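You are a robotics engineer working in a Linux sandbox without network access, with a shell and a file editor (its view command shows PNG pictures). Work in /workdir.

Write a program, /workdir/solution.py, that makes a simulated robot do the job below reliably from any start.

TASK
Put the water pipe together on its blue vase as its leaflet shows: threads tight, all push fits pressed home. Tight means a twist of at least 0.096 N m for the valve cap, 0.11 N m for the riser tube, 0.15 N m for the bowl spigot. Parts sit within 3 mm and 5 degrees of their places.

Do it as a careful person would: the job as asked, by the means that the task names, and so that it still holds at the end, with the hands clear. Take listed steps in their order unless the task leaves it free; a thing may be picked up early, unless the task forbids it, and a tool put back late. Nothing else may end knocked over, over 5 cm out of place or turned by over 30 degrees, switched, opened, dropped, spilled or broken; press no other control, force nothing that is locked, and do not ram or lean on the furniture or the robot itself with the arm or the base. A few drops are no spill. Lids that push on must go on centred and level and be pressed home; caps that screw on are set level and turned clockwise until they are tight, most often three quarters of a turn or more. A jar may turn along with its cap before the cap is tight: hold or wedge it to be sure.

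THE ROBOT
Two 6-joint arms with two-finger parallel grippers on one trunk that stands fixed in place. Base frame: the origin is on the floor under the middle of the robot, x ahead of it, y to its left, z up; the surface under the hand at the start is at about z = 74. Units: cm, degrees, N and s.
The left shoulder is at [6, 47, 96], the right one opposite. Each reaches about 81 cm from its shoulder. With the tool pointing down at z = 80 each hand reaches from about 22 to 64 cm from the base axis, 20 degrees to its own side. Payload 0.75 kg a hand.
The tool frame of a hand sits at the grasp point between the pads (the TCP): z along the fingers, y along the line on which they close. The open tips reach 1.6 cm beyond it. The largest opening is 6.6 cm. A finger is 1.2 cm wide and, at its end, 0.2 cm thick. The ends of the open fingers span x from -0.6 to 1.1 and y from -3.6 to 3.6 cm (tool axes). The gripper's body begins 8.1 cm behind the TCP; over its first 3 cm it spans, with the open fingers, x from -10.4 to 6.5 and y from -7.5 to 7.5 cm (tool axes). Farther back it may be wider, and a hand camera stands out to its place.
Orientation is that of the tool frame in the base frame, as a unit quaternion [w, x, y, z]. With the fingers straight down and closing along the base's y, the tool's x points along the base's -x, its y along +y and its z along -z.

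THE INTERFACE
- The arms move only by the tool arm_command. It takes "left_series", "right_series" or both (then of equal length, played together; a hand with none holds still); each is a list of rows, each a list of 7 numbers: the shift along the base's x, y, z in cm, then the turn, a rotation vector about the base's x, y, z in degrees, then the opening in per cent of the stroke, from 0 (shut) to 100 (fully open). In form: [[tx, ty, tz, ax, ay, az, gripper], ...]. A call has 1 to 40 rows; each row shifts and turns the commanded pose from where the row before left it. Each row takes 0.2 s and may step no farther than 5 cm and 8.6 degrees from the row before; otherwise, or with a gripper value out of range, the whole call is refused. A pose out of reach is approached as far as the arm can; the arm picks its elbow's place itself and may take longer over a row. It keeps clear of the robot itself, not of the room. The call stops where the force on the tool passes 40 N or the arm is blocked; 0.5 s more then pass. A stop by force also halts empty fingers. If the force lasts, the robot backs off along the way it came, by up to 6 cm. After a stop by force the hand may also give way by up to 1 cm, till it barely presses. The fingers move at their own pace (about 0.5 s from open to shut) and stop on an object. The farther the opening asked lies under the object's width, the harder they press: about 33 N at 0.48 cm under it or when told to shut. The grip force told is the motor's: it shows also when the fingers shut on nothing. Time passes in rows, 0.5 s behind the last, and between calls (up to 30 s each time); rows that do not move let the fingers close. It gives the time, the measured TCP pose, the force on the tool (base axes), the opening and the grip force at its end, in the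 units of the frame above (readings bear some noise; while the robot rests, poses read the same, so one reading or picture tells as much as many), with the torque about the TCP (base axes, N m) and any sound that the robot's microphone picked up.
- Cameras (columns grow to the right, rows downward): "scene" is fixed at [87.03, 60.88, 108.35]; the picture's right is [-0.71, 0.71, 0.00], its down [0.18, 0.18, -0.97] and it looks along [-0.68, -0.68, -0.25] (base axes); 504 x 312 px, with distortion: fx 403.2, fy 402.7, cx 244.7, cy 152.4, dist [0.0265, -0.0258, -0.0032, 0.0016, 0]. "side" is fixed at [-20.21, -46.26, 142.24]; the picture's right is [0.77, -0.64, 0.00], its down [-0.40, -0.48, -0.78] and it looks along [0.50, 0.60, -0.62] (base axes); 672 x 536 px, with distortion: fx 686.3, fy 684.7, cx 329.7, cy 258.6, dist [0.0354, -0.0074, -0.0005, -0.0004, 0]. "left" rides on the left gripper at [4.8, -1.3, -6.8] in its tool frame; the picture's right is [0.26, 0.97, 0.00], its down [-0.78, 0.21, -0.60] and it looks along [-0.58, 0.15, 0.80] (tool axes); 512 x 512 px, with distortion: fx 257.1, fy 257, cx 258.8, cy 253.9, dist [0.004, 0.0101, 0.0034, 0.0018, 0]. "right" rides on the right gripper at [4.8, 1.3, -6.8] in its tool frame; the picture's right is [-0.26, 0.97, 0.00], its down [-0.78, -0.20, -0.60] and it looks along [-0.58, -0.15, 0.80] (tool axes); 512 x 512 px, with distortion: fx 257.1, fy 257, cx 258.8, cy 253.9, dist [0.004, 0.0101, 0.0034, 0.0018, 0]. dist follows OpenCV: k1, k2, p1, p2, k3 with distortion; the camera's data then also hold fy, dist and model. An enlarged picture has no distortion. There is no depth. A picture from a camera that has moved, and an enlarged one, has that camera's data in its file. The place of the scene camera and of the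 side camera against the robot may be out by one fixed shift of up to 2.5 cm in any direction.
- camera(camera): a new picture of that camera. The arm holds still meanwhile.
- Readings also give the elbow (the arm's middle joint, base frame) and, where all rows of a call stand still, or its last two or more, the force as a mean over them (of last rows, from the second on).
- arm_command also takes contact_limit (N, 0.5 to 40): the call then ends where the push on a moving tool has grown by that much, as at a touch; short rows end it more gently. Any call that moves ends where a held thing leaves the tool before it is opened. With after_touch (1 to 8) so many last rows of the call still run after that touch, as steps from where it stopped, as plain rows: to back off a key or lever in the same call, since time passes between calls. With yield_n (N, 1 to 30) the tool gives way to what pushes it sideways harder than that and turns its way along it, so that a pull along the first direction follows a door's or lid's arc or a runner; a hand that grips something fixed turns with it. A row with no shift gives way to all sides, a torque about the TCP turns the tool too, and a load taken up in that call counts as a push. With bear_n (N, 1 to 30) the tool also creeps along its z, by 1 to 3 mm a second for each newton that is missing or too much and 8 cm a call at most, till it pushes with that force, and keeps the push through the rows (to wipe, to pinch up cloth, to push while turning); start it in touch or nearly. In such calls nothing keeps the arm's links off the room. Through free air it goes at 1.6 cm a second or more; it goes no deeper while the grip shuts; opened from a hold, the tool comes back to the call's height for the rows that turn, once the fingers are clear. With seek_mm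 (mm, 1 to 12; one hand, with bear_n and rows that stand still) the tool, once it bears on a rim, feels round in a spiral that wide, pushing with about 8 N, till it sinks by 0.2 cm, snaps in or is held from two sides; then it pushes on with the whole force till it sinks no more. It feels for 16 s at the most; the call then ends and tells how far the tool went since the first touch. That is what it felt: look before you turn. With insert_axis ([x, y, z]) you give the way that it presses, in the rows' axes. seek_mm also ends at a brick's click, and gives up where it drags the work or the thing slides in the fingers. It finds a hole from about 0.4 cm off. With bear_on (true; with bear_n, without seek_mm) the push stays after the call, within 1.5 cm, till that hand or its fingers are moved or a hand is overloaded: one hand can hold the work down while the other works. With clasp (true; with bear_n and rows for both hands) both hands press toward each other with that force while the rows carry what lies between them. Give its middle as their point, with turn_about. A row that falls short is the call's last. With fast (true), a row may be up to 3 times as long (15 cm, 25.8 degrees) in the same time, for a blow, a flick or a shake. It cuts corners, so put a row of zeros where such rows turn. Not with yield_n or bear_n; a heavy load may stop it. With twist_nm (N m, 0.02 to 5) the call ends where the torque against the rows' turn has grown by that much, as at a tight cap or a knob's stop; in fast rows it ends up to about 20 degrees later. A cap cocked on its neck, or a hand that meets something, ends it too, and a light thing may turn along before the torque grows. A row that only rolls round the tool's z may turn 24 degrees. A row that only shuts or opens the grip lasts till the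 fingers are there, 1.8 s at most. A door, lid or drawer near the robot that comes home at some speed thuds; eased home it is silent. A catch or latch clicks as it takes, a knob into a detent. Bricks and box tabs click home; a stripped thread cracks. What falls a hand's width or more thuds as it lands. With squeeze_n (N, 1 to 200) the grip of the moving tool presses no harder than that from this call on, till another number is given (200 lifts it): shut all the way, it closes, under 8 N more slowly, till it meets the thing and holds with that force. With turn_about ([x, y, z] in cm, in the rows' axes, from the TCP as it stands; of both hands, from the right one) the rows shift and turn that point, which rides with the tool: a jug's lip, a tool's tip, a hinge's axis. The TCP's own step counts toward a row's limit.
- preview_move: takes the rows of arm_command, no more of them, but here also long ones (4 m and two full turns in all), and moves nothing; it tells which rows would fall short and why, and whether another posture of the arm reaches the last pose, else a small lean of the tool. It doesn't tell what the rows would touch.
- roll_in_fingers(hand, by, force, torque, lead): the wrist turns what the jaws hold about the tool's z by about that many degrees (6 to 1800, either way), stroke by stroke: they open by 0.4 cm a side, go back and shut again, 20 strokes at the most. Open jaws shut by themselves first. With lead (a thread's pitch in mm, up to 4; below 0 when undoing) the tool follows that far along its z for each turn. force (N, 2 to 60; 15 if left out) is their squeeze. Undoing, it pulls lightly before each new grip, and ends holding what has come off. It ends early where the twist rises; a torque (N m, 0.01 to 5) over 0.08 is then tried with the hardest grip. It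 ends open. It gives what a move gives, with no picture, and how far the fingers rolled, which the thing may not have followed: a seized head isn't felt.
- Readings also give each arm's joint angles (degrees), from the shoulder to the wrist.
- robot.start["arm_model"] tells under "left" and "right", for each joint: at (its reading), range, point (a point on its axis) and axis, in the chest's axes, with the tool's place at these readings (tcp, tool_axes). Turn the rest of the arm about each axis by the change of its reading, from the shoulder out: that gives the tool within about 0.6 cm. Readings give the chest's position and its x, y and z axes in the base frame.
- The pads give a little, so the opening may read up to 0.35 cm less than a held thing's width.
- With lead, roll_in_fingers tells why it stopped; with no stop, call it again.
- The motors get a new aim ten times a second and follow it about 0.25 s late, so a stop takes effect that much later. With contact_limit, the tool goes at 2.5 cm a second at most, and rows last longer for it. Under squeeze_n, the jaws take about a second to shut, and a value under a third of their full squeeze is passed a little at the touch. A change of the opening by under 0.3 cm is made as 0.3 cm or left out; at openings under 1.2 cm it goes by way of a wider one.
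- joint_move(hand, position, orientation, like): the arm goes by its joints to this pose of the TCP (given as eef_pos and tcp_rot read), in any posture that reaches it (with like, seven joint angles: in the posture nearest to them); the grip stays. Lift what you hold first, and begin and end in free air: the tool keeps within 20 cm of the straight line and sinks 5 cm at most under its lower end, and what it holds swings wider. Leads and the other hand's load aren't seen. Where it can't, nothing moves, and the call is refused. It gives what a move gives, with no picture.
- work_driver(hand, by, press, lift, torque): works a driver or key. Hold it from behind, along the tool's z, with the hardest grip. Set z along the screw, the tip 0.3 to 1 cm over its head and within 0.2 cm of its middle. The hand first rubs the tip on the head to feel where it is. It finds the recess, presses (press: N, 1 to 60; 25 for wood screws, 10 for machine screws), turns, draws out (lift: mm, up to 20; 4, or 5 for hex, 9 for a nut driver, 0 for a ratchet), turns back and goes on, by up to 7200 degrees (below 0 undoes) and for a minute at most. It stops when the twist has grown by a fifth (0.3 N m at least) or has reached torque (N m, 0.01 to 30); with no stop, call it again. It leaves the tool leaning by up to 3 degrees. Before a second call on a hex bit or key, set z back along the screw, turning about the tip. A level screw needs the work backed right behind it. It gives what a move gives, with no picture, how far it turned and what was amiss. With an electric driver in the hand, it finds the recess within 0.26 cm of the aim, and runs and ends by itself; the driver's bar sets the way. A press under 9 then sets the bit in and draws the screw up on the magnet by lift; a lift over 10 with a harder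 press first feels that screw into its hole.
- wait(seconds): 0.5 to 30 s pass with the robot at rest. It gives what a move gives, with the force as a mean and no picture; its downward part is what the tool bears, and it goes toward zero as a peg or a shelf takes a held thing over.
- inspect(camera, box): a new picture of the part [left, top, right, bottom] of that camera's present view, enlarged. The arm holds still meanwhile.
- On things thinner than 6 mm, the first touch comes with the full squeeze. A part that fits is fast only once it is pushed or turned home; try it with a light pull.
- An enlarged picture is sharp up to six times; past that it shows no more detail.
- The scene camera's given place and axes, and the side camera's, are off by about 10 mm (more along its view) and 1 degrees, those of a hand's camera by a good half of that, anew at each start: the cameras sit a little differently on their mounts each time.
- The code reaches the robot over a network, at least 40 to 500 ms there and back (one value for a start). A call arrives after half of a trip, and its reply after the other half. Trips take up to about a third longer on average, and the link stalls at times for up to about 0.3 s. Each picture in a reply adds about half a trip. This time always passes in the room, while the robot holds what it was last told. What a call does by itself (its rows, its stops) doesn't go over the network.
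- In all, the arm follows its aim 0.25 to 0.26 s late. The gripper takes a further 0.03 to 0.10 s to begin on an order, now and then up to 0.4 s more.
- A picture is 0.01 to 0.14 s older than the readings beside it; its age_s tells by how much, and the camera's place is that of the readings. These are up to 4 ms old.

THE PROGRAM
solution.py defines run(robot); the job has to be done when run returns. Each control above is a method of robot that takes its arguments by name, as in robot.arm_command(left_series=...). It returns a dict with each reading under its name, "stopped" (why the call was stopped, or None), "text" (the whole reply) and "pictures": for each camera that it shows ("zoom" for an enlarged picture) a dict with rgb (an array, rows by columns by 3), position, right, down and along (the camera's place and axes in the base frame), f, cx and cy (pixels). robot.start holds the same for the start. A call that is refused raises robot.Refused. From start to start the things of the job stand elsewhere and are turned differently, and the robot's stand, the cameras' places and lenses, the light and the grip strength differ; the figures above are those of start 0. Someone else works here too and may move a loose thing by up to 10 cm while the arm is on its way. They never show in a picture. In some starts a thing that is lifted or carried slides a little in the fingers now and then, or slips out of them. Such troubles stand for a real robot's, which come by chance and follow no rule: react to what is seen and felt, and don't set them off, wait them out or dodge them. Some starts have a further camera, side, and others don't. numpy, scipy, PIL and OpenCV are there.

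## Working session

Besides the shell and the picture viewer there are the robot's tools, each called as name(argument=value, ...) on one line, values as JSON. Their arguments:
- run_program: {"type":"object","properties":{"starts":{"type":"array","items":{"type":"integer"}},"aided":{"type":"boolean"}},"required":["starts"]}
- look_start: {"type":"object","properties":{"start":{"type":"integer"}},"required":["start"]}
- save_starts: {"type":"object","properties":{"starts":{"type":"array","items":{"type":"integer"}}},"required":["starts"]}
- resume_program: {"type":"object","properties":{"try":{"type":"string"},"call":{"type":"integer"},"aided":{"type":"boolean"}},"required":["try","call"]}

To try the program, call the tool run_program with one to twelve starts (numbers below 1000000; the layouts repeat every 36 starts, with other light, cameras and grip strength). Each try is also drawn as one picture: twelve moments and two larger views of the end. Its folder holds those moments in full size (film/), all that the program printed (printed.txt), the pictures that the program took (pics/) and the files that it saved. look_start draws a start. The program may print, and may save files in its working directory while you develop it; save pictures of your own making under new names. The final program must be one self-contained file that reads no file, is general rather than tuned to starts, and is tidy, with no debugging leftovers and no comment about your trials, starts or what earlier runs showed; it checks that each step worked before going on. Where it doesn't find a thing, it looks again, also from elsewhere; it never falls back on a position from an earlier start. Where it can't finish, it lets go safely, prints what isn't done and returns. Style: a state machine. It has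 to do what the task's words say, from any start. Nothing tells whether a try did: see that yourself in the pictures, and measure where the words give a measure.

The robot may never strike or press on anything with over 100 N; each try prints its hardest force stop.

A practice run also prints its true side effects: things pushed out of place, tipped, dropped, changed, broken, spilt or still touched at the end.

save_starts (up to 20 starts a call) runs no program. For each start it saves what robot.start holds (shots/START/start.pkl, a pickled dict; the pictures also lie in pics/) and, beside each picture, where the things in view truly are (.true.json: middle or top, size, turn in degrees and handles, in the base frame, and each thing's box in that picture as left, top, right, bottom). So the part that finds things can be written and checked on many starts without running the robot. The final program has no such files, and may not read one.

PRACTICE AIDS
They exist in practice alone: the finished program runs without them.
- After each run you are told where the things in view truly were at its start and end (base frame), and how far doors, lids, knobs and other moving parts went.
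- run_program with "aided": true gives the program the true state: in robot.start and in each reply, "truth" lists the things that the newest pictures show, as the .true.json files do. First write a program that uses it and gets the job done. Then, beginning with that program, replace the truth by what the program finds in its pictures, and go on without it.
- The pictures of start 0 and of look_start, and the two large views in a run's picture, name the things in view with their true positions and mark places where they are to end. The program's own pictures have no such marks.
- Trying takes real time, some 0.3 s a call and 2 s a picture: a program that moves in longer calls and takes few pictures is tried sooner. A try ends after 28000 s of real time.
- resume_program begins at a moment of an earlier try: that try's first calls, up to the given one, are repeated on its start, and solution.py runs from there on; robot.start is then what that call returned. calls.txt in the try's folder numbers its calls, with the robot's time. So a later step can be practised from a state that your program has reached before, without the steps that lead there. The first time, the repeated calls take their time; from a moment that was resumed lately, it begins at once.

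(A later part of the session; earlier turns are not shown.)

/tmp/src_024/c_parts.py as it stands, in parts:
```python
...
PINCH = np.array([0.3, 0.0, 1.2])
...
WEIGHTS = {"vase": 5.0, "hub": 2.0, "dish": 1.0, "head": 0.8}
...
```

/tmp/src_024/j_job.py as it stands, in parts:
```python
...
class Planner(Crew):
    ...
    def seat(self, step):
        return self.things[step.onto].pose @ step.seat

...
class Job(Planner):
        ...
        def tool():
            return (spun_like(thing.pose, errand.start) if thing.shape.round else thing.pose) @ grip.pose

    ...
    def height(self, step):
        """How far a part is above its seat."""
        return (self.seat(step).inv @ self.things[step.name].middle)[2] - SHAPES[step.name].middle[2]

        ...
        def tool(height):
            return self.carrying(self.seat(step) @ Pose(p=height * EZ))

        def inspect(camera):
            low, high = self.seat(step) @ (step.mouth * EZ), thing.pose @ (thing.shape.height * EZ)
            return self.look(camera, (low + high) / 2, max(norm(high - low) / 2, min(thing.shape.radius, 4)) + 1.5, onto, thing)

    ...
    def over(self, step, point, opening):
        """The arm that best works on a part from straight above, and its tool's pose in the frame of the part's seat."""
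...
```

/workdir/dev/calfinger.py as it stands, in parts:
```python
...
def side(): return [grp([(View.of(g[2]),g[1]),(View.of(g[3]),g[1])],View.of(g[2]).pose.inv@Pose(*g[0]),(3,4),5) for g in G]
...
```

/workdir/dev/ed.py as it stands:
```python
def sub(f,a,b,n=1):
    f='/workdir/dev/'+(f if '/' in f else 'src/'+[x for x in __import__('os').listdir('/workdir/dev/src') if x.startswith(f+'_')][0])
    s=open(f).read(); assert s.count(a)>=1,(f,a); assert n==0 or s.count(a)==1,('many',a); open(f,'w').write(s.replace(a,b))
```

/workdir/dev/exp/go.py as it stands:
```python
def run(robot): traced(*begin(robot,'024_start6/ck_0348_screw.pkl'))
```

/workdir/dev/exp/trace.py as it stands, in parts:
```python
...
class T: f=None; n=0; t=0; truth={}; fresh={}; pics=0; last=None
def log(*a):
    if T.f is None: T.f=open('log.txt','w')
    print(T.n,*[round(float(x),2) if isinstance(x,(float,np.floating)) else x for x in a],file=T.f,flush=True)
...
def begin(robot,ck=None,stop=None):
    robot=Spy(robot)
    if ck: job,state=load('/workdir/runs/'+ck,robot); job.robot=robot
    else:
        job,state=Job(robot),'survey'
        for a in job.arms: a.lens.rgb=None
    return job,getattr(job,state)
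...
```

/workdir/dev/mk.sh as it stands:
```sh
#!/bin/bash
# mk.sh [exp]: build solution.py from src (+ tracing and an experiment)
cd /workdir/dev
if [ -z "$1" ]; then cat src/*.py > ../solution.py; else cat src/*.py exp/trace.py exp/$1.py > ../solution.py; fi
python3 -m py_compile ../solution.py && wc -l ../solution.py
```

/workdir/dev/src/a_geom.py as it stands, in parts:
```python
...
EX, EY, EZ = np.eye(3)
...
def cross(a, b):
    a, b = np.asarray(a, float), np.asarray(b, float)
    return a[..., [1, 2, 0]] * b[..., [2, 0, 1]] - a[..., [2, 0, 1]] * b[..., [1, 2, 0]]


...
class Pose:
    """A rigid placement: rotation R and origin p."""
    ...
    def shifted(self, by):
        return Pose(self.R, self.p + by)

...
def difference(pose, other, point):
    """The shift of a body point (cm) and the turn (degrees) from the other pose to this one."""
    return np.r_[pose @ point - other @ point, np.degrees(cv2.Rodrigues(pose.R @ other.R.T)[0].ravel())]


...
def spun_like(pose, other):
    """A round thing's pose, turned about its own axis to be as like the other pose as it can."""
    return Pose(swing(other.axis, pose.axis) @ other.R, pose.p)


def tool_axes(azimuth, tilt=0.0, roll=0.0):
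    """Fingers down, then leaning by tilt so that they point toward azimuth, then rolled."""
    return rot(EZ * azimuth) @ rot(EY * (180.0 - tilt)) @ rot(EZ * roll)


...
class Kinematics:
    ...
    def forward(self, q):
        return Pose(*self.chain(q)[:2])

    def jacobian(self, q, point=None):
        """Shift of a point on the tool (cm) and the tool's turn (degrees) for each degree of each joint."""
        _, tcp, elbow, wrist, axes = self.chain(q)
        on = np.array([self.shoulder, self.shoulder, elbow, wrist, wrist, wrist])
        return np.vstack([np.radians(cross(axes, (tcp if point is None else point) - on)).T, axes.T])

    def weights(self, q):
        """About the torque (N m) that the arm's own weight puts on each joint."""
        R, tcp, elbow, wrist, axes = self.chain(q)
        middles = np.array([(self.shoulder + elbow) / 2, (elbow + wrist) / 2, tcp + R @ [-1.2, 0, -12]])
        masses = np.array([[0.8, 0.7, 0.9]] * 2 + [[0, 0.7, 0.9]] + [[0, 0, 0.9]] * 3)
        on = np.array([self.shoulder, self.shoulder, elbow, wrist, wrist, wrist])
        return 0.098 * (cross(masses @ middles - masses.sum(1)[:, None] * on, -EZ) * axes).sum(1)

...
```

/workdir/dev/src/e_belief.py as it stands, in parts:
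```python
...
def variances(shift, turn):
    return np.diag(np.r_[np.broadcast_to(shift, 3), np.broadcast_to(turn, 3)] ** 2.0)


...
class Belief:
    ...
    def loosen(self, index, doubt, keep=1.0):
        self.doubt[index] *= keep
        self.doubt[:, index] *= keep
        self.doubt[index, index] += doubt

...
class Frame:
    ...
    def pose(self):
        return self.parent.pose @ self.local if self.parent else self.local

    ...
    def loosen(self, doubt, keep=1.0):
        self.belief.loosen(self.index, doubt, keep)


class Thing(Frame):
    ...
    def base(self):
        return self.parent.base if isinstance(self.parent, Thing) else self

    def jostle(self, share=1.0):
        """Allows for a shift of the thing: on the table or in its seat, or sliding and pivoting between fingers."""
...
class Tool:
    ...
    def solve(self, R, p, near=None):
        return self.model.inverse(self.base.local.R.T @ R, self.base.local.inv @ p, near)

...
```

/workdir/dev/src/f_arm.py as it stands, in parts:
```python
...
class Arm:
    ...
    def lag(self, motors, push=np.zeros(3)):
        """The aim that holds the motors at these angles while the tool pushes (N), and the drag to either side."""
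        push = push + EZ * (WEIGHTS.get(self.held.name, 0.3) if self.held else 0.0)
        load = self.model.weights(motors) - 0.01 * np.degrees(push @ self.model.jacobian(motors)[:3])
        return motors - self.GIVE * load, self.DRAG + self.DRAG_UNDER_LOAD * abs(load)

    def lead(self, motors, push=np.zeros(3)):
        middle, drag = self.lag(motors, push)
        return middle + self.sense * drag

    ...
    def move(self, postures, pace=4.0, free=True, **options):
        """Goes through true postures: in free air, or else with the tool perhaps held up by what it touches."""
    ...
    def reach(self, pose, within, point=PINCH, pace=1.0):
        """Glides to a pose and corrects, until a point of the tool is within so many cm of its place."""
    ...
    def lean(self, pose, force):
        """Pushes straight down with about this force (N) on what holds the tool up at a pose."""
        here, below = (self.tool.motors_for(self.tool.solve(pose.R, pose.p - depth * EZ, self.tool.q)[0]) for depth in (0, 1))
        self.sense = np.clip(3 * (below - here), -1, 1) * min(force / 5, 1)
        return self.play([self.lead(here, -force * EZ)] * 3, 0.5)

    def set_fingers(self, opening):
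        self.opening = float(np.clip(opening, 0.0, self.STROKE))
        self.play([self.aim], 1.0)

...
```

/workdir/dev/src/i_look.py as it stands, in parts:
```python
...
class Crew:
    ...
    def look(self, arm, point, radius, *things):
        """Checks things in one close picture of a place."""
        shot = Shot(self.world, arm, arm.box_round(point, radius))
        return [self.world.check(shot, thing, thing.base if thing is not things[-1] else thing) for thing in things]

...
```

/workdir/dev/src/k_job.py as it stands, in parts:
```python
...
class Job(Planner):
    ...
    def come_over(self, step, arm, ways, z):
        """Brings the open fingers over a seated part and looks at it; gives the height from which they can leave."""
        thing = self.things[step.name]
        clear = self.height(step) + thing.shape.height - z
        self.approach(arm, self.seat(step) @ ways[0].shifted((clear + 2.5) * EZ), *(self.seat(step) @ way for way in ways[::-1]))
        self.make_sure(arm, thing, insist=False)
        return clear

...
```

```bash
cd /workdir/dev; W=200 ./lg 028 | grep "PRINT\|CONFIRM\|ERRAND\|twist\|heard\|stopped\|Error\|STATE \(screw\|press\|finish\|recover\)" | head -90
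```

```text
348 STATE screw valve cap 0s cpu 0
356 r 40 {'twist_nm': 0.07} [38.12 -16.43 90.14] F [5. 6. 0.8] w 2.47 33.0 
357 r 7 {'twist_nm': 0.07} [37.86 -16.43 90.15] F [2.4 3.1 -1.3] w 2.47 32.6 
357 twist [0.17 -0.05 0.08] [45.11 20.37 93.17 -3.2 64.7 158.81]
364 r 40 {'twist_nm': 0.07} [37.68 -16.14 90.02] F [1.4 1.6 1.7] w 2.47 33.4 stopped in row 7 (right hand): the torque grew by the amount asked; the commanded pose is now the measured one 
364 twist [-0.03 -0.01 -0.1] [45.59 20.89 92.6 -3.28 65.22 -133.38]
369 r 30 {'twist_nm': 0.1344} [37.76 -16.18 89.93] F [-2. -1.8 2.6] w 2.47 33.1 
369 twist [-0.14 0.05 0.08] [45.32 20.92 92.7 -2.96 65.01 -139.18]
374 r 40 {'twist_nm': 0.07} [38.11 -16.37 89.79] F [2.2 4.3 0.7] w 2.43 33.0 
375 r 8 {'twist_nm': 0.07} [37.82 -16.41 89.76] F [2.9 3.9 0.2] w 2.43 32.6 
375 twist [0.03 -0.06 0.12] [45.2 20.9 93.1 -3.21 64.69 160.68]
381 r 40 {'twist_nm': 0.07} [37.7 -15.79 89.71] F [-0.7 1.4 2.] w 2.43 33.0 stopped in row 9 (right hand): the torque grew by the amount asked; the commanded pose is now the measured one 
381 twist [0. -0.11 -0.11] [44.82 21.58 92.07 -0.68 65.09 -84.31]
387 r 34 {'twist_nm': 0.1344} [37.64 -15.93 89.75] F [-3.5 -2.8 0.3] w 2.48 32.9 
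387 twist [-0.18 0.02 0.07] [45.43 20.82 93.22 -2.39 63.91 -104.1]
393 r 40 {'twist_nm': 0.07} [37.95 -15.99 89.65] F [0. -0.4 -0.3] w 2.48 33.1 stopped in row 33 (right hand): the torque grew by the amount asked; the commanded pose is now the measured one 
393 twist [0.01 0.04 -0.23] [45.21 21.03 93.09 -2.62 63.59 97.48]
399 r 33 {'twist_nm': 0.1344} [37.98 -15.62 89.58] F [-1.2 -3.1 -0.4] w 2.47 33.2 
399 twist [-0.03 -0.11 0.2] [45.66 21.7 92.19 -2.98 63.99 -103.27]
402 PRINT In 'screw': the valve cap did not come tight.
402 STATE recover valve cap 698s cpu 12
404 STATE screw valve cap 701s cpu 12
409 r 40 {'twist_nm': 0.07} [38.02 -15.86 89.74] F [-0.2 0.6 1.8] w 2.48 32.9 stopped in row 3 (right hand): the torque grew by the amount asked; the commanded pose is now the measured one 
409 twist [0.02 0.02 -0.28] [45.2 21.41 92.3 -2.48 64.3 -160.19]
415 r 36 {'twist_nm': 0.1344} [38.27 -15.3 89.64] F [0.2 -1.8 2.] w 2.47 32.2 
415 twist [0.02 -0.01 0.16] [44.42 22. 91.6 0.14 63.52 -105.68]
423 r 40 {'twist_nm': 0.07} [38.01 -15.11 89.55] F [3.1 5. 1.2] w 2.43 33.3 
424 r 40 {'twist_nm': 0.07} [38.05 -15.91 89.46] F [1.6 1.5 -0.1] w 2.45 33.3 
425 r 9 {'twist_nm': 0.07} [38.25 -15.89 89.51] F [-0.6 -3.2 0.8] w 2.45 33.0 
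425 twist [-0.18 -0.18 0.06] [44.09 21.51 92.63 -0.3 63.23 -158.09]
431 r 40 {'twist_nm': 0.07} [38.58 -15.45 89.7] F [2.3 1.2 2.2] w 2.47 33.2 stopped in row 11 (right hand): the torque grew by the amount asked; the commanded pose is now the measured one 
431 twist [0.04 0.01 -0.25] [43.93 21.99 91.47 0.32 63.48 -55.4]
437 r 34 {'twist_nm': 0.1344} [39. -15.61 89.75] F [1.5 -1. 2.6] w 2.48 33.0 
437 twist [-0.2 0.11 0.19] [43.58 22.24 90.91 -0.07 63.7 -100.87]
444 r 40 {'twist_nm': 0.07} [39.53 -16.11 89.49] F [-1.7 0.5 0.7] w 2.43 33.4 stopped in row 10 (right hand): the torque grew by the amount asked; the commanded pose is now the measured one 
444 twist [-0.02 0. -0.22] [42.77 22.99 90.29 -0.28 64.3 -73.28]
451 r 32 {'twist_nm': 0.1344} [39.73 -16.58 89.75] F [-2.8 -4.2 4.3] w 2.47 33.0 
451 twist [0.02 0.03 0.21] [42.17 22.62 90.3 -0.31 64.9 -109.88]
458 r 40 {'twist_nm': 0.07} [39.9 -16.86 89.63] F [1.5 1.9 3.] w 2.47 33.0 stopped in row 3 (right hand): the torque grew by the amount asked; the commanded pose is now the measured one 
458 twist [-0.41 0.05 -0.24] [41.59 22.83 90.22 0.12 65.11 -141.49]
461 PRINT In 'screw': the valve cap did not come tight.
461 STATE recover valve cap 837s cpu 26
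463 STATE screw valve cap 840s cpu 26
469 r 40 {'twist_nm': 0.07} [39.8 -16.97 89.56] F [-2.4 1.4 1.4] w 2.5 33.0 stopped in row 3 (right hand): the torque grew by the amount asked; the commanded pose is now the measured one 
469 twist [-0.26 -0.12 -0.24] [41.52 22.71 90.58 0.22 65.1 -153.09]
477 r 32 {'twist_nm': 0.1344} [39.93 -17.23 89.45] F [-3.7 -5.6 0.3] w 2.47 32.9 
477 twist [-0.15 0. 0.14] [41.29 22.92 90.39 -0.08 65.48 -130.77]
482 r 40 {'twist_nm': 0.07} [41.17 -17.96 89.69] F [-1.5 -1. -0.2] w 2.47 33.4 stopped in row 40 (right hand): the torque grew by the amount asked; the commanded pose is now the measured one {'heard':
482 twist [0.03 0.03 -0.18] [39.44 23.32 89.31 0.2 65.72 96.1]
488 r 40 {'twist_nm': 0.1344} [40.86 -18.59 89.74] F [-1.8 -0.5 1.4] w 2.5 33.3 stopped in row 14 (right hand): the torque grew by the amount asked; the commanded pose is now the measured one 
488 twist [0.01 -0.13 -0.02] [39.18 23.61 88.7 0. 68.39 160.21]
492 CONFIRM valve cap 0.28 -1
492 ERRAND right hose spigot 17.42 fit [0. 1.7] tilts 5.86 97.8
499 PRINT In 'take': the right hand met something on its way.
499 STATE recover hose spigot 914s cpu 35
501 ERRAND right hose spigot 15.55 fit [0. 1.7] tilts 5.84 97.81
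508 PRINT In 'take': the right hand met something on its way.
508 STATE recover hose spigot 925s cpu 36
510 ERRAND right hose spigot 15.75 fit [0. 1.7] tilts 5.76 97.81
517 PRINT In 'take': the right hand met something on its way.
517 STATE recover hose spigot 938s cpu 37
519 ERRAND right hose spigot 15.87 fit [0. 1.7] tilts 5.78 97.82
526 PRINT In 'take': the right hand met something on its way.
526 STATE recover hose spigot 949s cpu 37
528 ERRAND right hose spigot 15.14 fit [0. 1.7] tilts 5.75 97.82
535 PRINT In 'take': the right hand met something on its way.
535 STATE recover hose spigot 961s cpu 39
537 ERRAND right hose spigot 15.45 fit [0. 1.7] tilts 5.71 97.82
544 PRINT In 'take': the right hand met something on its way.
544 STATE recover hose spigot 973s cpu 39
546 ERRAND right hose spigot 15.49 fit [0. 1.7] tilts 5.72 97.83
553 PRINT In 'take': the right hand met something on its way.
553 STATE recover hose spigot 985s cpu 41
555 ERRAND right hose spigot 15.41 fit [0. 1.7] tilts 5.73 97.83
562 PRINT In 'take': the right hand met something on its way.
562 STATE recover hose spigot 996s cpu 41
564 ERRAND right hose spigot 14.96 fit [0. 1.7] tilts 5.72 97.83
576 r 1 [25.41 -37.11 77.48] F [0.8 1.2 5.] w 0.0 24.9 stopped in row 1 (right hand): the force on the tool passed its limit at 44 N (the readings are from after the stop); the commanded pose is now t
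576 PRINT In 'take': the fingers closed to 0.0 cm at the hose spigot.
576 STATE finish hose spigot 1015s cpu 42
577 l 20 [31.19 -7.47 91.22] F [0.1 0.6 1.4] w 6.55 0.2 stopped in row 1 (right hand): the held thing left the tool; the commanded pose is now the measured one {'stops so far': '1 the hardest at 44 N'
577 PRINT In 'finish': the left arm was stopped: stopped in row 1 (right hand): the held thing left the tool; the commanded pose is now the measured one.
577 STATE finish hose spigot 1016s cpu 42
579 PRINT Not done: hose spigot riser collar bead dish bowl spigot orange seal head lid
```

```bash
cd /workdir/dev; W=210 ./lg 028 | sed -n '/^35[3-9] /,/^402 PR/p' | sed -e "s/stopped in row/STOP/; s/(right hand).*//" | head -70;  W=210 ./lg 028 | sed -n '/^492 ERR/,/^499 PR/p'
```

```text
353 MOVED valve cap 0.19
353 l valve cap ok 0.7 1.0 8 [38.2 -16.76 89.21] t14.1 loc [-4.25 0.02 11.32] TRUE [38.3 -16.8 89.1] t14
354 r 6 [37.9 -16.56 90.32] F [0.2 0. 2.5] w 3.56 0.1 miss [-0.1 0.7 0.7]
355 r 1 [37.92 -16.56 90.3] F [0.8 1.2 7.] w 2.47 33.1 
356 r 40 {'twist_nm': 0.07} [38.12 -16.43 90.14] F [5. 6. 0.8] w 2.47 33.0 
357 r 7 {'twist_nm': 0.07} [37.86 -16.43 90.15] F [2.4 3.1 -1.3] w 2.47 32.6 
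357 twist [0.17 -0.05 0.08] [45.11 20.37 93.17 -3.2 64.7 158.81]
358 r 1 [37.85 -16.47 90.14] F [3.5 3.9 0.4] w 3.56 0.0 
359 r hub False 0.1 0.61 -1 [40.73 -13.59 82.99] t0.3 loc [0.08 -0.06 -6.01] TRUE [42.0 -15.6 83.0] t0
359 r valve cap ok 0.51 1.0 10 [38.08 -16.3 89.15] t12.1 loc [-4.16 0.09 11.25] TRUE [38.0 -16.5 88.9] t0
360 r 40 [37.93 -16.43 90.65] F [-2.3 -2. -1.2] w 3.56 0.1 
361 r 5 [38.09 -16.33 90.69] F [-0.3 0.4 -0.2] w 3.56 0.1 
362 r 3 [37.79 -16.36 90.07] F [1.3 -0.4 2.3] w 3.56 0.2 miss [-0.2 -1.1 -1.3]
363 r 1 [37.73 -16.33 90.01] F [-0.6 -2.6 3.5] w 2.47 33.3 
364 r 40 {'twist_nm': 0.07} [37.68 -16.14 90.02] F [1.4 1.6 1.7] w 2.47 33.4 STOP 7 
364 twist [-0.03 -0.01 -0.1] [45.59 20.89 92.6 -3.28 65.22 -133.38]
365 r 1 [37.7 -16.15 90.01] F [2.2 1. 0.1] w 3.56 0.0 
366 r hub None 0.11 0.59 -1 [40.75 -13.35 82.99] t0.3 loc [0.08 -0.06 -6.01] TRUE [42.0 -15.6 83.0] t0
366 MOVED valve cap 0.46
366 r valve cap ok 0.67 1.0 6 [38.04 -16.42 88.95] t0.5 loc [-4.06 -0.01 11.03] TRUE [38.0 -16.6 88.9] t0
367 r 7 [37.84 -16.29 89.98] F [2.8 3.8 -0.2] w 3.56 0.1 
368 r 1 [37.82 -16.3 89.99] F [1.5 3. 0.1] w 2.47 33.0 
369 r 30 {'twist_nm': 0.1344} [37.76 -16.18 89.93] F [-2. -1.8 2.6] w 2.47 33.1 
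369 twist [-0.14 0.05 0.08] [45.32 20.92 92.7 -2.96 65.01 -139.18]
370 r 1 [37.88 -16.1 89.94] F [-0.8 -0.1 1.4] w 3.56 0.1 
371 r hub False 0.09 0.69 -1 [40.74 -13.36 82.99] t0.3 loc [0.08 -0.06 -6.01] TRUE [41.9 -15.6 83.0] t0
371 r valve cap ok 0.66 1.0 0 [37.98 -16.45 88.95] t0.7 loc [-4.06 -0.01 11.03] TRUE [37.9 -16.6 88.9] t0
372 r 6 [37.71 -16.38 89.91] F [3.6 4.5 -2.2] w 3.56 0.0 
373 r 1 [37.71 -16.37 89.92] F [3.2 4.7 -0.4] w 2.43 32.9 
374 r 40 {'twist_nm': 0.07} [38.11 -16.37 89.79] F [2.2 4.3 0.7] w 2.43 33.0 
375 r 8 {'twist_nm': 0.07} [37.82 -16.41 89.76] F [2.9 3.9 0.2] w 2.43 32.6 
375 twist [0.03 -0.06 0.12] [45.2 20.9 93.1 -3.21 64.69 160.68]
376 r 1 [37.84 -16.44 89.77] F [2.9 3. -2.] w 3.64 0.1 
377 MOVED hub 0.21
377 r hub ok 0.53 0.64 28 [41.66 -15.16 82.89] t3.4 loc [0.07 -0.06 -6.01] TRUE [41.9 -15.6 83.0] t0
377 r valve cap ok 0.59 1.0 9 [37.9 -16.29 88.84] t1.5 loc [-4.06 0.03 10.94] TRUE [37.9 -16.5 88.8] t0
378 r 40 [37.77 -15.95 90.36] F [2.3 2.4 -1.5] w 3.64 0.1 
379 r 3 [37.55 -16.07 89.79] F [2.2 2.9 1.6] w 3.64 0.0 miss [-1.3 0.1 -0.4]
380 r 1 [37.53 -16.1 89.77] F [3.2 2.6 0.3] w 2.47 33.1 
381 r 40 {'twist_nm': 0.07} [37.7 -15.79 89.71] F [-0.7 1.4 2.] w 2.43 33.0 STOP 9 
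381 twist [0. -0.11 -0.11] [44.82 21.58 92.07 -0.68 65.09 -84.31]
382 r 1 [37.71 -15.79 89.7] F [1.5 1.6 -0.6] w 3.53 0.1 
383 r hub ok 0.55 0.57 5 [41.87 -15.31 82.87] t1.3 loc [0.08 -0.07 -6.01] TRUE [41.9 -15.6 83.0] t0
383 r valve cap ok 0.69 1.0 2 [37.88 -16.39 88.77] t0.5 loc [-4.11 -0.02 10.96] TRUE [37.9 -16.5 88.7] t0
384 r 8 [37.88 -16.29 89.58] F [5.4 4.1 -0.4] w 3.53 0.0 
385 r 3 [37.68 -16.11 89.76] F [1.1 0. -2.7] w 3.53 0.1 miss [-0. -0.5 -0.6]
386 r 1 [37.67 -16.08 89.78] F [1.1 -0.4 -0.4] w 2.48 33.1 
387 r 34 {'twist_nm': 0.1344} [37.64 -15.93 89.75] F [-3.5 -2.8 0.3] w 2.48 32.9 
387 twist [-0.18 0.02 0.07] [45.43 20.82 93.22 -2.39 63.91 -104.1]
388 r 1 [37.66 -15.89 89.76] F [-2. -2.7 0.] w 3.58 0.1 
389 r hub ok 0.56 0.66 1 [41.78 -15.3 82.87] t1.0 loc [0.08 -0.07 -6.01] TRUE [41.8 -15.5 83.0] t0
389 r valve cap ok 0.69 1.0 0 [37.82 -16.32 88.78] t0.5 loc [-4.1 -0.02 10.96] TRUE [37.8 -16.5 88.7] t0
390 r 6 [37.44 -15.81 90.01] F [-0.1 0.2 -3.7] w 3.58 0.1 
391 r 4 [37.54 -15.92 89.83] F [1.3 1.7 1.9] w 3.58 0.0 miss [-0.7 0.8 0.2]
392 r 1 [37.52 -16.01 89.8] F [-1.6 0.9 -1.] w 2.48 33.1 
393 r 40 {'twist_nm': 0.07} [37.95 -15.99 89.65] F [0. -0.4 -0.3] w 2.48 33.1 STOP 33 
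393 twist [0.01 0.04 -0.23] [45.21 21.03 93.09 -2.62 63.59 97.48]
394 r 1 [37.95 -15.98 89.65] F [1.6 0.7 0.6] w 3.58 0.1 
395 r hub ok 0.52 0.38 2 [41.71 -15.17 82.88] t1.1 loc [0.08 -0.07 -6.01] TRUE [41.8 -15.3 83.0] t0
395 r valve cap ok 0.67 1.0 2 [37.76 -16.08 88.66] t0.5 loc [-4.09 -0. 10.83] TRUE [37.8 -16.2 88.6] t0
396 r 32 [37.49 -15.63 89.8] F [-1.3 -0.5 -1.] w 3.58 0.0 
397 r 3 [37.46 -15.79 89.59] F [4.2 4.9 -1.] w 3.58 0.1 miss [-0.5 0. -1.]
398 r 1 [37.45 -15.79 89.59] F [4. 5.8 -0.5] w 2.48 32.4 
399 r 33 {'twist_nm': 0.1344} [37.98 -15.62 89.58] F [-1.2 -3.1 -0.4] w 2.47 33.2 
399 twist [-0.03 -0.11 0.2] [45.66 21.7 92.19 -2.98 63.99 -103.27]
400 r 1 [37.9 -15.49 89.56] F [2.3 1.3 2.3] w 3.56 0.1 
401 r hub False 0.12 0.72 -1 [41.73 -15.15 82.87] t1.1 loc [0.08 -0.07 -6.01] TRUE [42.2 -17.3 83.0] t0
401 r valve cap ok 0.66 1.0 10 [38.25 -16.1 88.63] t0.3 loc [-4.08 -0. 10.8] TRUE [38.3 -16.2 88.6] t0
402 r 7 [37.98 -15.66 89.79] F [-0.5 1.1 -2.7] w 3.56 0.1 
402 PRINT In 'screw': the valve cap did not come tight.
492 ERRAND right hose spigot 17.42 fit [0. 1.7] tilts 5.86 97.8
492 STATE take hose spigot 902s cpu 34
493 r 12 [25.14 -37.24 81.43] F [3.2 3.1 -1.5] w 3.31 0.1 
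494 r hose spigot ok 0.59 1.0 1 [24.58 -38.06 74.87] t90.1 TRUE [24.7 -38.2 74.9] t90
495 r 6 [24.68 -37.54 78.12] F [0.8 -0.1 4.] w 3.31 0.0 miss [-0.9 -2.1 -2.4]
496 r hose spigot ok 0.62 1.0 0 [24.57 -38.06 74.86] t90.2 TRUE [24.7 -38.2 74.9] t90
497 r 3 [24.58 -37.43 76.7] F [-0.7 1.4 1.8] w 3.31 0.1 miss [-1.5 0.6 -0.5]
498 r 2 [24.58 -37.43 76.7] F [-0.5 0.4 1.6] w 3.31 0.2 {'right hand out of reach approached as far as the arm can': "row 1 (row 1: the arm would meet the robot's body; short by 0.6 cm and 0.0 degrees)"} miss [
499 r 2 [24.58 -37.44 76.7] F [-0.3 0.5 2.2] w 3.31 0.1 {'right hand out of reach approached as far as the arm can': "row 1 (row 1: the arm would meet the robot's body; short by 0.6 cm and 0.0 degrees)"} miss [
499 PRINT In 'take': the right hand met something on its way.
```

```bash
cd /workdir/dev
python3 - <<'E'
from ed import sub
sub('f','''    def lag(self, motors, push=np.zeros(3)):
        """The aim that holds the motors at these angles while the tool pushes (N), and the drag to either side."""
        push = push + EZ * (WEIGHTS.get(self.held.name, 0.3) if self.held else 0.0)
        load = self.model.weights(motors) - 0.01 * np.degrees(push @ self.model.jacobian(motors)[:3])
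''','''    def lag(self, motors, push=0.0):
        """The aim that holds the motors at these angles while the tool pushes down (N), and the drag to either side."""
        borne = (WEIGHTS.get(self.held.name, 0.3) if self.held else 0.0) - push
        load = self.model.weights(motors) - 0.01 * np.degrees(borne * self.model.jacobian(motors)[2])
''')
sub('f','def lead(self, motors, push=np.zeros(3)):','def lead(self, motors, push=0.0):')
sub('f','self.lead(here, -force * EZ)','self.lead(here, force)')
sub('f','def move(self, postures, pace=4.0, free=True, **options):','def move(self, postures, pace=4.0, free=True, push=0.0, **options):')
sub('f','''        middle, drag = self.lag(motors)
        self.sense''','''        middle, drag = self.lag(motors, push)
        self.sense''')
sub('f','''                aims.append(self.lead(motors))
            aims.append(self.lead(goal))''','''                aims.append(self.lead(motors, push))
            aims.append(self.lead(goal, push))''')
sub('e','''        doubt = variances(0.4, 5.0)
        if isinstance(self.parent, Tool):
            lever = np.eye(6)
            lever[:3, 3:] = np.radians(cross(np.eye(3), self.local @ self.pivot - PINCH)).T
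            doubt = lever @ variances([0.25, 0.08, 0.25], [7, 8, 4]) @ lever.T
        self.loosen(share ** 2 * doubt)
''','''        if isinstance(self.parent, Tool):
            self.loosen_about(PINCH, share ** 2 * variances([0.25, 0.08, 0.25], [7, 8, 4]))
        elif self.name == "vase":
            self.loosen(share ** 2 * variances([0.4, 0.4, 0.04], [0.3, 0.3, 5.0]))
        else:
            self.loosen(share ** 2 * variances(0.4, 5.0))

    def loosen_about(self, point, doubt):
        lever = np.eye(6)
        lever[:3, 3:] = np.radians(cross(np.eye(3), self.local @ self.pivot - point)).T
        self.loosen(lever @ doubt @ lever.T)
''')
E
cat > exp/s1.py <<'E'
def tr(job,arm,names=('valve cap','hub')):
    arm.robot.inspect(camera=arm.hand,box=[100,100,400,400])
    log('   TRUE',[(n,T.fresh[n]['centre'],T.fresh[n]['yaw'],T.fresh[n]['tilt']) for n in names if n in T.fresh])
def probe(arm):
    here=arm.model.forward(arm.aim)
    for y,z,az in [(-37,76,0),(-37,76,90),(-37,76,180),(-20,76,0),(-20,76,90),(-20,76,180),(-5,76,90),(-20,80,90),(-20,84,90)]:
        P=Pose(tool_axes(az),[31,y,z]); up=P.shifted((105-z)*EZ)
        rows=[[*difference(up,here,np.zeros(3)).tolist(),50],[0,0,z-105,0,0,0,50]]+[[-.5,0,0,0,0,0,50]]*30
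        r=arm.robot.robot.preview_move(right_series=rows); log('PROBE',y,z,az,r['text'][:260].replace('\n',' | '))
def run(robot):
    job,_=begin(robot,'024_start6/ck_0348_screw.pkl'); self=job
    step=self.todo[0]; thing=self.things[step.name]; z,width=step.pinch; hub=self.things['hub']
    arm,ways,costs=list(self.over(step,z,width+1))[1]; log(costs); ways=ways[1:-1]
    probe(arm)
    seat0=self.seat(step)
    def poses(some,h): return [spun_like(self.seat(step),seat0)@w.shifted(h*EZ) for w in some]
    def postures(some,h): return [arm.tool.solve(p.R,p.p,arm.tool.q)[0] for p in poses(some,h)]
    arm.opening=width+1.5; self.come_over(step,arm,ways,z)
    def stroke(n,push,pace,split=False,**k):
        h=self.height(step); arm.opening=width+1
        arm.reach(poses(ways[:1],h)[0],.12); arm.set_fingers(0); arm.lean(arm.tool.pose,push)
        for part in ([[w] for w in ways[1:n]] if split else [ways[1:n]]):
            s=arm.move(postures(part,h),pace,free=False,push=push,**k); log('  twist',arm.torque,arm.tool.motors); tr(job,arm)
        arm.lean(arm.tool.pose,0); arm.set_fingers(width+1)
        thing.jostle(.3); hub.base.loosen_about(thing.middle,variances([.15,.15,.01],[.05,.05,15]))
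        self.look(arm,hub.pose@(11*EZ),7,hub,thing)
        arm.move(postures(ways[:1],self.height(step)+.2))
        return s
    stroke(10,4,1,twist_nm=.15)
    for i in range(4):
        if stroke(19,12,1,twist_nm=.15): break
    stroke(3,12,.3,True)
    stroke(3,18,.3,True)
    stroke(3,18,.3,True,twist_nm=.2)
E
./mk.sh s1
```

```text
2414 ../solution.py
```

resume_program(try="024_start6", call=348, aided=true)

```text
start 6: the program ran to its end; ended at 684 s after 79 calls; force stops 0; side effects: none; picture: runs/029_start6/film.png
truly, at the start (base frame, cm): water pipe vase middle [40.8, -13.7, 79.2], turned -88.0 degrees; valve ball middle [38.5, 5.5, 76.8], turned -90.0 degrees; brass collar middle [57.4, -13.8, 75.3], turned 17.0 degrees; green stem bead middle [35.8, -40.1, 75.5], turned -179.0 degrees; coal dish middle [53.2, -31.2, 74.8], turned 87.0 degrees; coal lid middle [39.1, -26.6, 75.6], turned -111.0 degrees; large white seal middle [48.1, -2.7, 75.2], turned 95.0 degrees; water pipe hub middle [50.0, 9.4, 76.6], turned 72.0 degrees; valve cap middle [55.7, -4.0, 75.0], turned -15.0 degrees; small black seal middle [53.1, 19.0, 74.9], turned -11.0 degrees; hose spigot middle [24.7, -38.2, 74.9], turned -95.0 degrees; riser tube middle [22.6, -17.3, 75.0], turned 115.0 degrees; bowl spigot middle [27.5, 15.9, 75.4], turned -9.0 degrees; orange bowl seal middle [42.4, -35.4, 75.0], turned -72.0 degrees; clay pipe head middle [26.9, -29.3, 76.6], turned -14.0 degrees; oak cap rail middle [40.5, 24.9, 75.3], turned 0.0 degrees
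truly, at the end (base frame, cm): water pipe vase middle [41.5, -15.1, 79.2], turned -103.0 degrees; brass collar middle [57.4, -13.8, 75.3], turned 17.0 degrees; green stem bead middle [35.8, -40.1, 75.5], turned -179.0 degrees; coal dish middle [53.2, -31.2, 74.8], turned 87.0 degrees; coal lid middle [39.1, -26.6, 75.6], turned -111.0 degrees; large white seal middle [41.5, -15.0, 84.3], turned -10.0 degrees; water pipe hub middle [41.5, -15.0, 83.1], turned 11.0 degrees; valve cap middle [37.5, -15.9, 88.7], turned 158.0 degrees; small black seal middle [45.5, -14.2, 89.0], turned -124.0 degrees; hose spigot middle [24.7, -38.2, 74.9], turned -95.0 degrees; riser tube middle [22.6, -17.3, 75.0], turned 115.0 degrees; bowl spigot middle [27.5, 15.9, 75.4], turned -9.0 degrees; orange bowl seal middle [42.4, -35.4, 75.0], turned -72.0 degrees; clay pipe head middle [26.9, -29.3, 76.6], turned -14.0 degrees; dome stud middle [23.1, 43.0, 76.8], turned -90.0 degrees; dome stud middle [27.9, 39.2, 76.8], turned -90.0 degrees
```

```bash
cd /workdir/dev; sed -i 's#-e "s/ check//"#-e "s/ check//" -e "s/stopped in row/STOP/" -e "s/; the commanded pose is now the measured one//" -e "s/ (\\(right\\|left\\) hand)//" -e "s/hand out of reach approached as far as the arm can//"#' lg; W=300 ./lg 029 | grep PROBE; W=170 ./lg 029 | grep -v "miss\|PROBE" | grep "twist\|TRUE\|heard\|Error\|line" | tail -60
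```

```text
348 PROBE -37 76 0 right hand would fall short: row 18 19 20 21 22 23 24 25 26 27 28 29 30 31 32 (row 18: the arm would meet the robot's body; short by 0.7 cm and 0.0 degrees; no clear posture reaches the last pose from here)
348 PROBE -37 76 90 right hand would fall short: row 14 15 16 17 18 19 20 21 22 23 24 25 26 27 28 29 30 31 32 (row 14: the arm would meet the robot's body; short by 0.4 cm and 0.0 degrees; no clear posture reaches the last pose from here)
348 PROBE -37 76 180 right hand would fall short: row 15 16 17 18 19 20 21 22 23 24 25 26 27 28 29 30 31 32 (row 15: the arm would meet the robot's body; short by 0.6 cm and 0.0 degrees; no clear posture reaches the last pose from here)
348 PROBE -20 76 0 right hand would fall short: row 18 19 20 21 22 23 24 25 26 27 28 29 30 31 32 (row 18: the arm would meet the robot's body; short by 0.7 cm and 0.0 degrees; no clear posture reaches the last pose from here)
348 PROBE -20 76 90 right hand would fall short: row 14 15 16 17 18 19 20 21 22 23 24 25 26 27 28 29 30 31 32 (row 14: the arm would meet the robot's body; short by 0.4 cm and 0.0 degrees; no clear posture reaches the last pose from here)
348 PROBE -20 76 180 right hand would fall short: row 24 25 26 27 28 29 30 31 32 (row 24: the arm would meet the robot's body; short by 0.5 cm and 0.0 degrees; no clear posture reaches the last pose from here)
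348 PROBE -5 76 90 right hand would fall short: row 2 3 4 5 6 7 8 9 10 11 12 13 14 15 16 17 18 19 20 21 22 23 24 25 26 27 28 29 30 31 32 (row 2: the arm would meet the other arm; short by 9.0 cm and 0.0 degrees; no clear posture reaches the last pos
348 PROBE -20 80 90 right hand would fall short: row 21 22 23 24 25 26 27 28 29 30 31 32 (row 21: the arm would meet the robot's body; short by 0.5 cm and 0.0 degrees; no clear posture reaches the last pose from here)
348 PROBE -20 84 90 right hand would fall short: row 24 25 26 27 28 29 30 31 32 (row 24: the arm would meet the robot's body; short by 0.3 cm and 0.0 degrees; no clear posture reaches the last pose from here)
351 r valve cap ok 0.67 1.0 8 [38.29 -16.62 89.18] t13.6 loc [-4.08 0.04 11.29] TRUE [38.3 -16.8 89.1] t14
355 r 21 {'twist_nm': 0.15} [38.1 -16.12 90.05] F [-3.1 -2.8 3.1] w 2.48 32.9 
355 twist [-0.05 0.02 0.13] [45.19 21.33 91.79 -3.2 65.59 -21.48]
356 TRUE [('valve cap' [38.0 -16.8 89.0] -166.0 6) ('hub' [40.7 -13.7 83.0] 47.0 0)]
359 r hub ok 0.45 0.53 1 [40.8 -13.61 82.99] t0.3 loc [0.08 -0.06 -6.01] TRUE [40.7 -13.7 83.0] t0
359 r valve cap ok 0.43 1.0 5 [38. -16.59 88.94] t12.5 loc [-4.24 0.15 11.05] TRUE [37.9 -16.8 88.9] t0
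363 r 39 {'twist_nm': 0.15} [38.06 -16.61 89.86] F [1.6 3.5 7.3] w 2.48 33.2 
363 twist [-0.05 -0.05 0.1] [44.72 20.9 92.88 -3.11 64.99 112.9]
364 TRUE [('valve cap' [37.9 -16.8 88.8] -76.0 0) ('hub' [40.7 -13.8 83.0] 48.0 0)]
367 r hub ok 0.58 0.64 2 [40.71 -13.59 82.98] t0.3 loc [0.09 -0.06 -6.01] TRUE [40.7 -13.8 83.0] t0
367 r valve cap ok 0.64 1.0 20 [37.92 -16.63 88.9] t3.6 loc [-4.15 0.01 10.99] TRUE [37.9 -16.8 88.8] t0
372 r 38 {'twist_nm': 0.15} [38.1 -16.66 89.87] F [1.5 0.7 9.6] w 2.48 33.0 
372 twist [-0.08 0.1 0.09] [44.61 20.92 92.8 -2.99 65.1 113.4]
373 TRUE [('valve cap' [37.9 -16.8 88.7] 13.0 0) ('hub' [40.7 -13.8 83.0] 48.0 0)]
376 r hub ok 0.57 0.63 2 [40.69 -13.55 82.98] t0.4 loc [0.09 -0.07 -6.01] TRUE [40.7 -13.8 83.0] t0
376 r valve cap ok 0.65 1.0 3 [37.93 -16.59 88.78] t1.2 loc [-4.11 -0.01 10.87] TRUE [37.9 -16.8 88.7] t0
381 r 39 {'twist_nm': 0.15} [38.11 -16.2 89.6] F [1. 1. 0.5] w 2.45 32.8 STOP 25: the torque grew by the amount asked 
381 twist [-0.09 0.06 -0.24] [45.11 21.68 92.18 -3.2 64.88 16.09]
382 TRUE [('valve cap' [37.8 -16.8 88.6] -161.0 0) ('hub' [40.7 -13.8 83.0] 46.0 0)]
385 r hub ok 0.48 0.34 2 [40.67 -13.65 82.98] t0.4 loc [0.09 -0.07 -6.01] TRUE [40.7 -13.8 83.0] t0
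385 r valve cap ok 0.61 1.0 1 [37.8 -16.66 88.68] t0.2 loc [-4.14 -0.03 10.77] TRUE [37.8 -16.8 88.6] t0
390 twist [-0.09 0.11 0.19] [45.59 20.49 93.7 -3.09 64.11 -141.29]
391 TRUE [('valve cap' [37.7 -16.6 88.6] -170.0 0) ('hub' [40.7 -13.8 83.0] 43.0 0)]
392 r 8 [37.39 -16.1 89.67] F [-0.8 0.7 5.2] w 2.47 33.2 {'heard': 'pop'}
392 twist [0.25 0. 0.24] [45.7 20.54 93.82 -2.88 63.9 -125.68]
393 TRUE [('valve cap' [37.6 -16.5 88.6] -176.0 1) ('hub' [40.9 -14.0 83.0] 37.0 1)]
396 r hub ok 0.54 0.66 4 [40.94 -13.86 82.98] t0.3 loc [0.09 -0.07 -6.01] TRUE [40.9 -14.0 83.0] t0
396 r valve cap ok 0.63 1.0 0 [37.67 -16.36 88.69] t0.4 loc [-4.09 0.01 10.79] TRUE [37.6 -16.5 88.6] t0
401 twist [-0.03 0.07 0.28] [46.34 20.79 93.68 -2.88 64.1 -140.91]
402 TRUE [('valve cap' [37.1 -16.2 88.5] 176.0 3) ('hub' [40.9 -14.0 83.1] 30.0 3)]
403 twist [0.21 -0.03 0.25] [46.5 21.04 93.62 -2.59 63.91 -126.1]
404 TRUE [('valve cap' [37.0 -16.0 88.5] 173.0 4) ('hub' [40.9 -14.0 83.1] 27.0 4)]
407 r hub ok 0.41 0.62 1 [40.98 -13.82 82.98] t0.4 loc [0.09 -0.07 -6.01] TRUE [40.9 -14.0 83.1] t0
407 r valve cap ok 0.55 0.94 12 [37.41 -15.83 88.84] t0.2 loc [-4.07 0.36 10.93] TRUE [37.3 -15.9 88.7] t0
411 r 8 {'twist_nm': 0.2} [36.8 -15.48 89.58] F [-1.1 1.6 4.2] w 2.47 32.6 
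411 twist [0.02 0.07 0.23] [46.79 20.92 93.4 -2.79 64.4 -140.87]
412 TRUE [('valve cap' [36.9 -15.9 88.5] 172.0 4) ('hub' [41.0 -14.0 83.1] 25.0 4)]
413 r 8 {'twist_nm': 0.2} [36.99 -15.49 89.58] F [-2.5 -0.8 2.5] w 2.47 33.1 
413 twist [0.23 -0.15 0.21] [46.68 21.2 93.02 -2.91 64.53 -125.9]
414 TRUE [('valve cap' [37.2 -15.9 88.5] 158.0 4) ('hub' [41.6 -15.1 83.1] 11.0 4)]
417 r hub ok 0.49 0.63 7 [41.59 -14.93 82.98] t0.4 loc [0.09 -0.07 -6.01] TRUE [41.5 -15.0 83.1] t0
417 r valve cap ok 0.63 1.0 4 [37.54 -15.75 88.76] t0.3 loc [-4.1 0.08 10.85] TRUE [37.5 -15.9 88.7] t0
```

```bash
cd /workdir/dev
W=200 ./lg 028 | sed -n '/^564 ERR/,/^576 PR/p'
```

```text
564 ERRAND right hose spigot 14.96 fit [0. 1.7] tilts 5.72 97.83
564 STATE take hose spigot 1000s cpu 42
565 r 3 [24.85 -37.17 81.22] F [1.4 1.3 -3.6] w 3.4 0.0 
566 r hose spigot ok 0.6 1.0 0 [24.56 -38.05 74.89] t90.2 TRUE [24.7 -38.2 74.9] t90
567 r 6 [24.58 -37.31 78.4] F [0. 0.6 2.5] w 3.4 0.0 miss [-1.5 0.6 0.1]
568 r hose spigot ok 0.63 1.0 0 [24.57 -38.03 74.89] t90.2 TRUE [24.7 -38.2 74.9] t90
569 r 3 [24.62 -37.68 76.78] F [-1.7 1. 2.8] w 3.4 0.1 miss [-0.9 -1.9 0.1]
570 r 3 [24.63 -37.66 76.66] F [-2.4 -1.1 1.6] w 3.4 0.0 {'right ': "row 2 (row 2: the arm would meet the robot's body; short by 0.5 cm and 0.0 degrees)"} miss [-0.8 -1. 4.7]
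571 r 2 [24.64 -37.64 76.65] F [-0.8 -1.2 2.1] w 3.4 0.1 {'right ': "row 1 (row 1: the arm would meet the robot's body; short by 0.6 cm and 0.0 degrees)"} miss [-0.5 -0.8 4.6]
572 r 2 [24.65 -37.63 76.65] F [-2. -1.8 1.8] w 3.4 0.0 {'right ': "row 1 (row 1: the arm would meet the robot's body; short by 0.5 cm and 0.0 degrees)"} miss [-0.4 -0.7 4.6]
573 r 2 [24.66 -37.62 76.65] F [-1.3 -1.7 2.3] w 3.4 0.1 {'right ': "row 1 (row 1: the arm would meet the robot's body; short by 0.5 cm and 0.0 degrees)"} miss [-0.3 -0.7 4.6]
574 r 2 [24.67 -37.62 76.65] F [-2.2 -1.6 2.7] w 3.4 0.0 {'right ': "row 1 (row 1: the arm would meet the robot's body; short by 0.5 cm and 0.0 degrees)"} miss [-0.3 -0.7 4.6]
575 r 2 [24.68 -37.61 76.65] F [-1.9 -1.5 2.5] w 3.4 0.1 {'right ': "row 1 (row 1: the arm would meet the robot's body; short by 0.5 cm and 0.0 degrees)"} miss [-0.2 -0.6 4.7]
576 r 1 [25.41 -37.11 77.48] F [0.8 1.2 5.] w 0.0 24.9 STOP 1: the force on the tool passed its limit at 44 N (the readings are from after the stop) {'stops so far': '1 the hardest at 44 N'}
576 PRINT In 'take': the fingers closed to 0.0 cm at the hose spigot.
```

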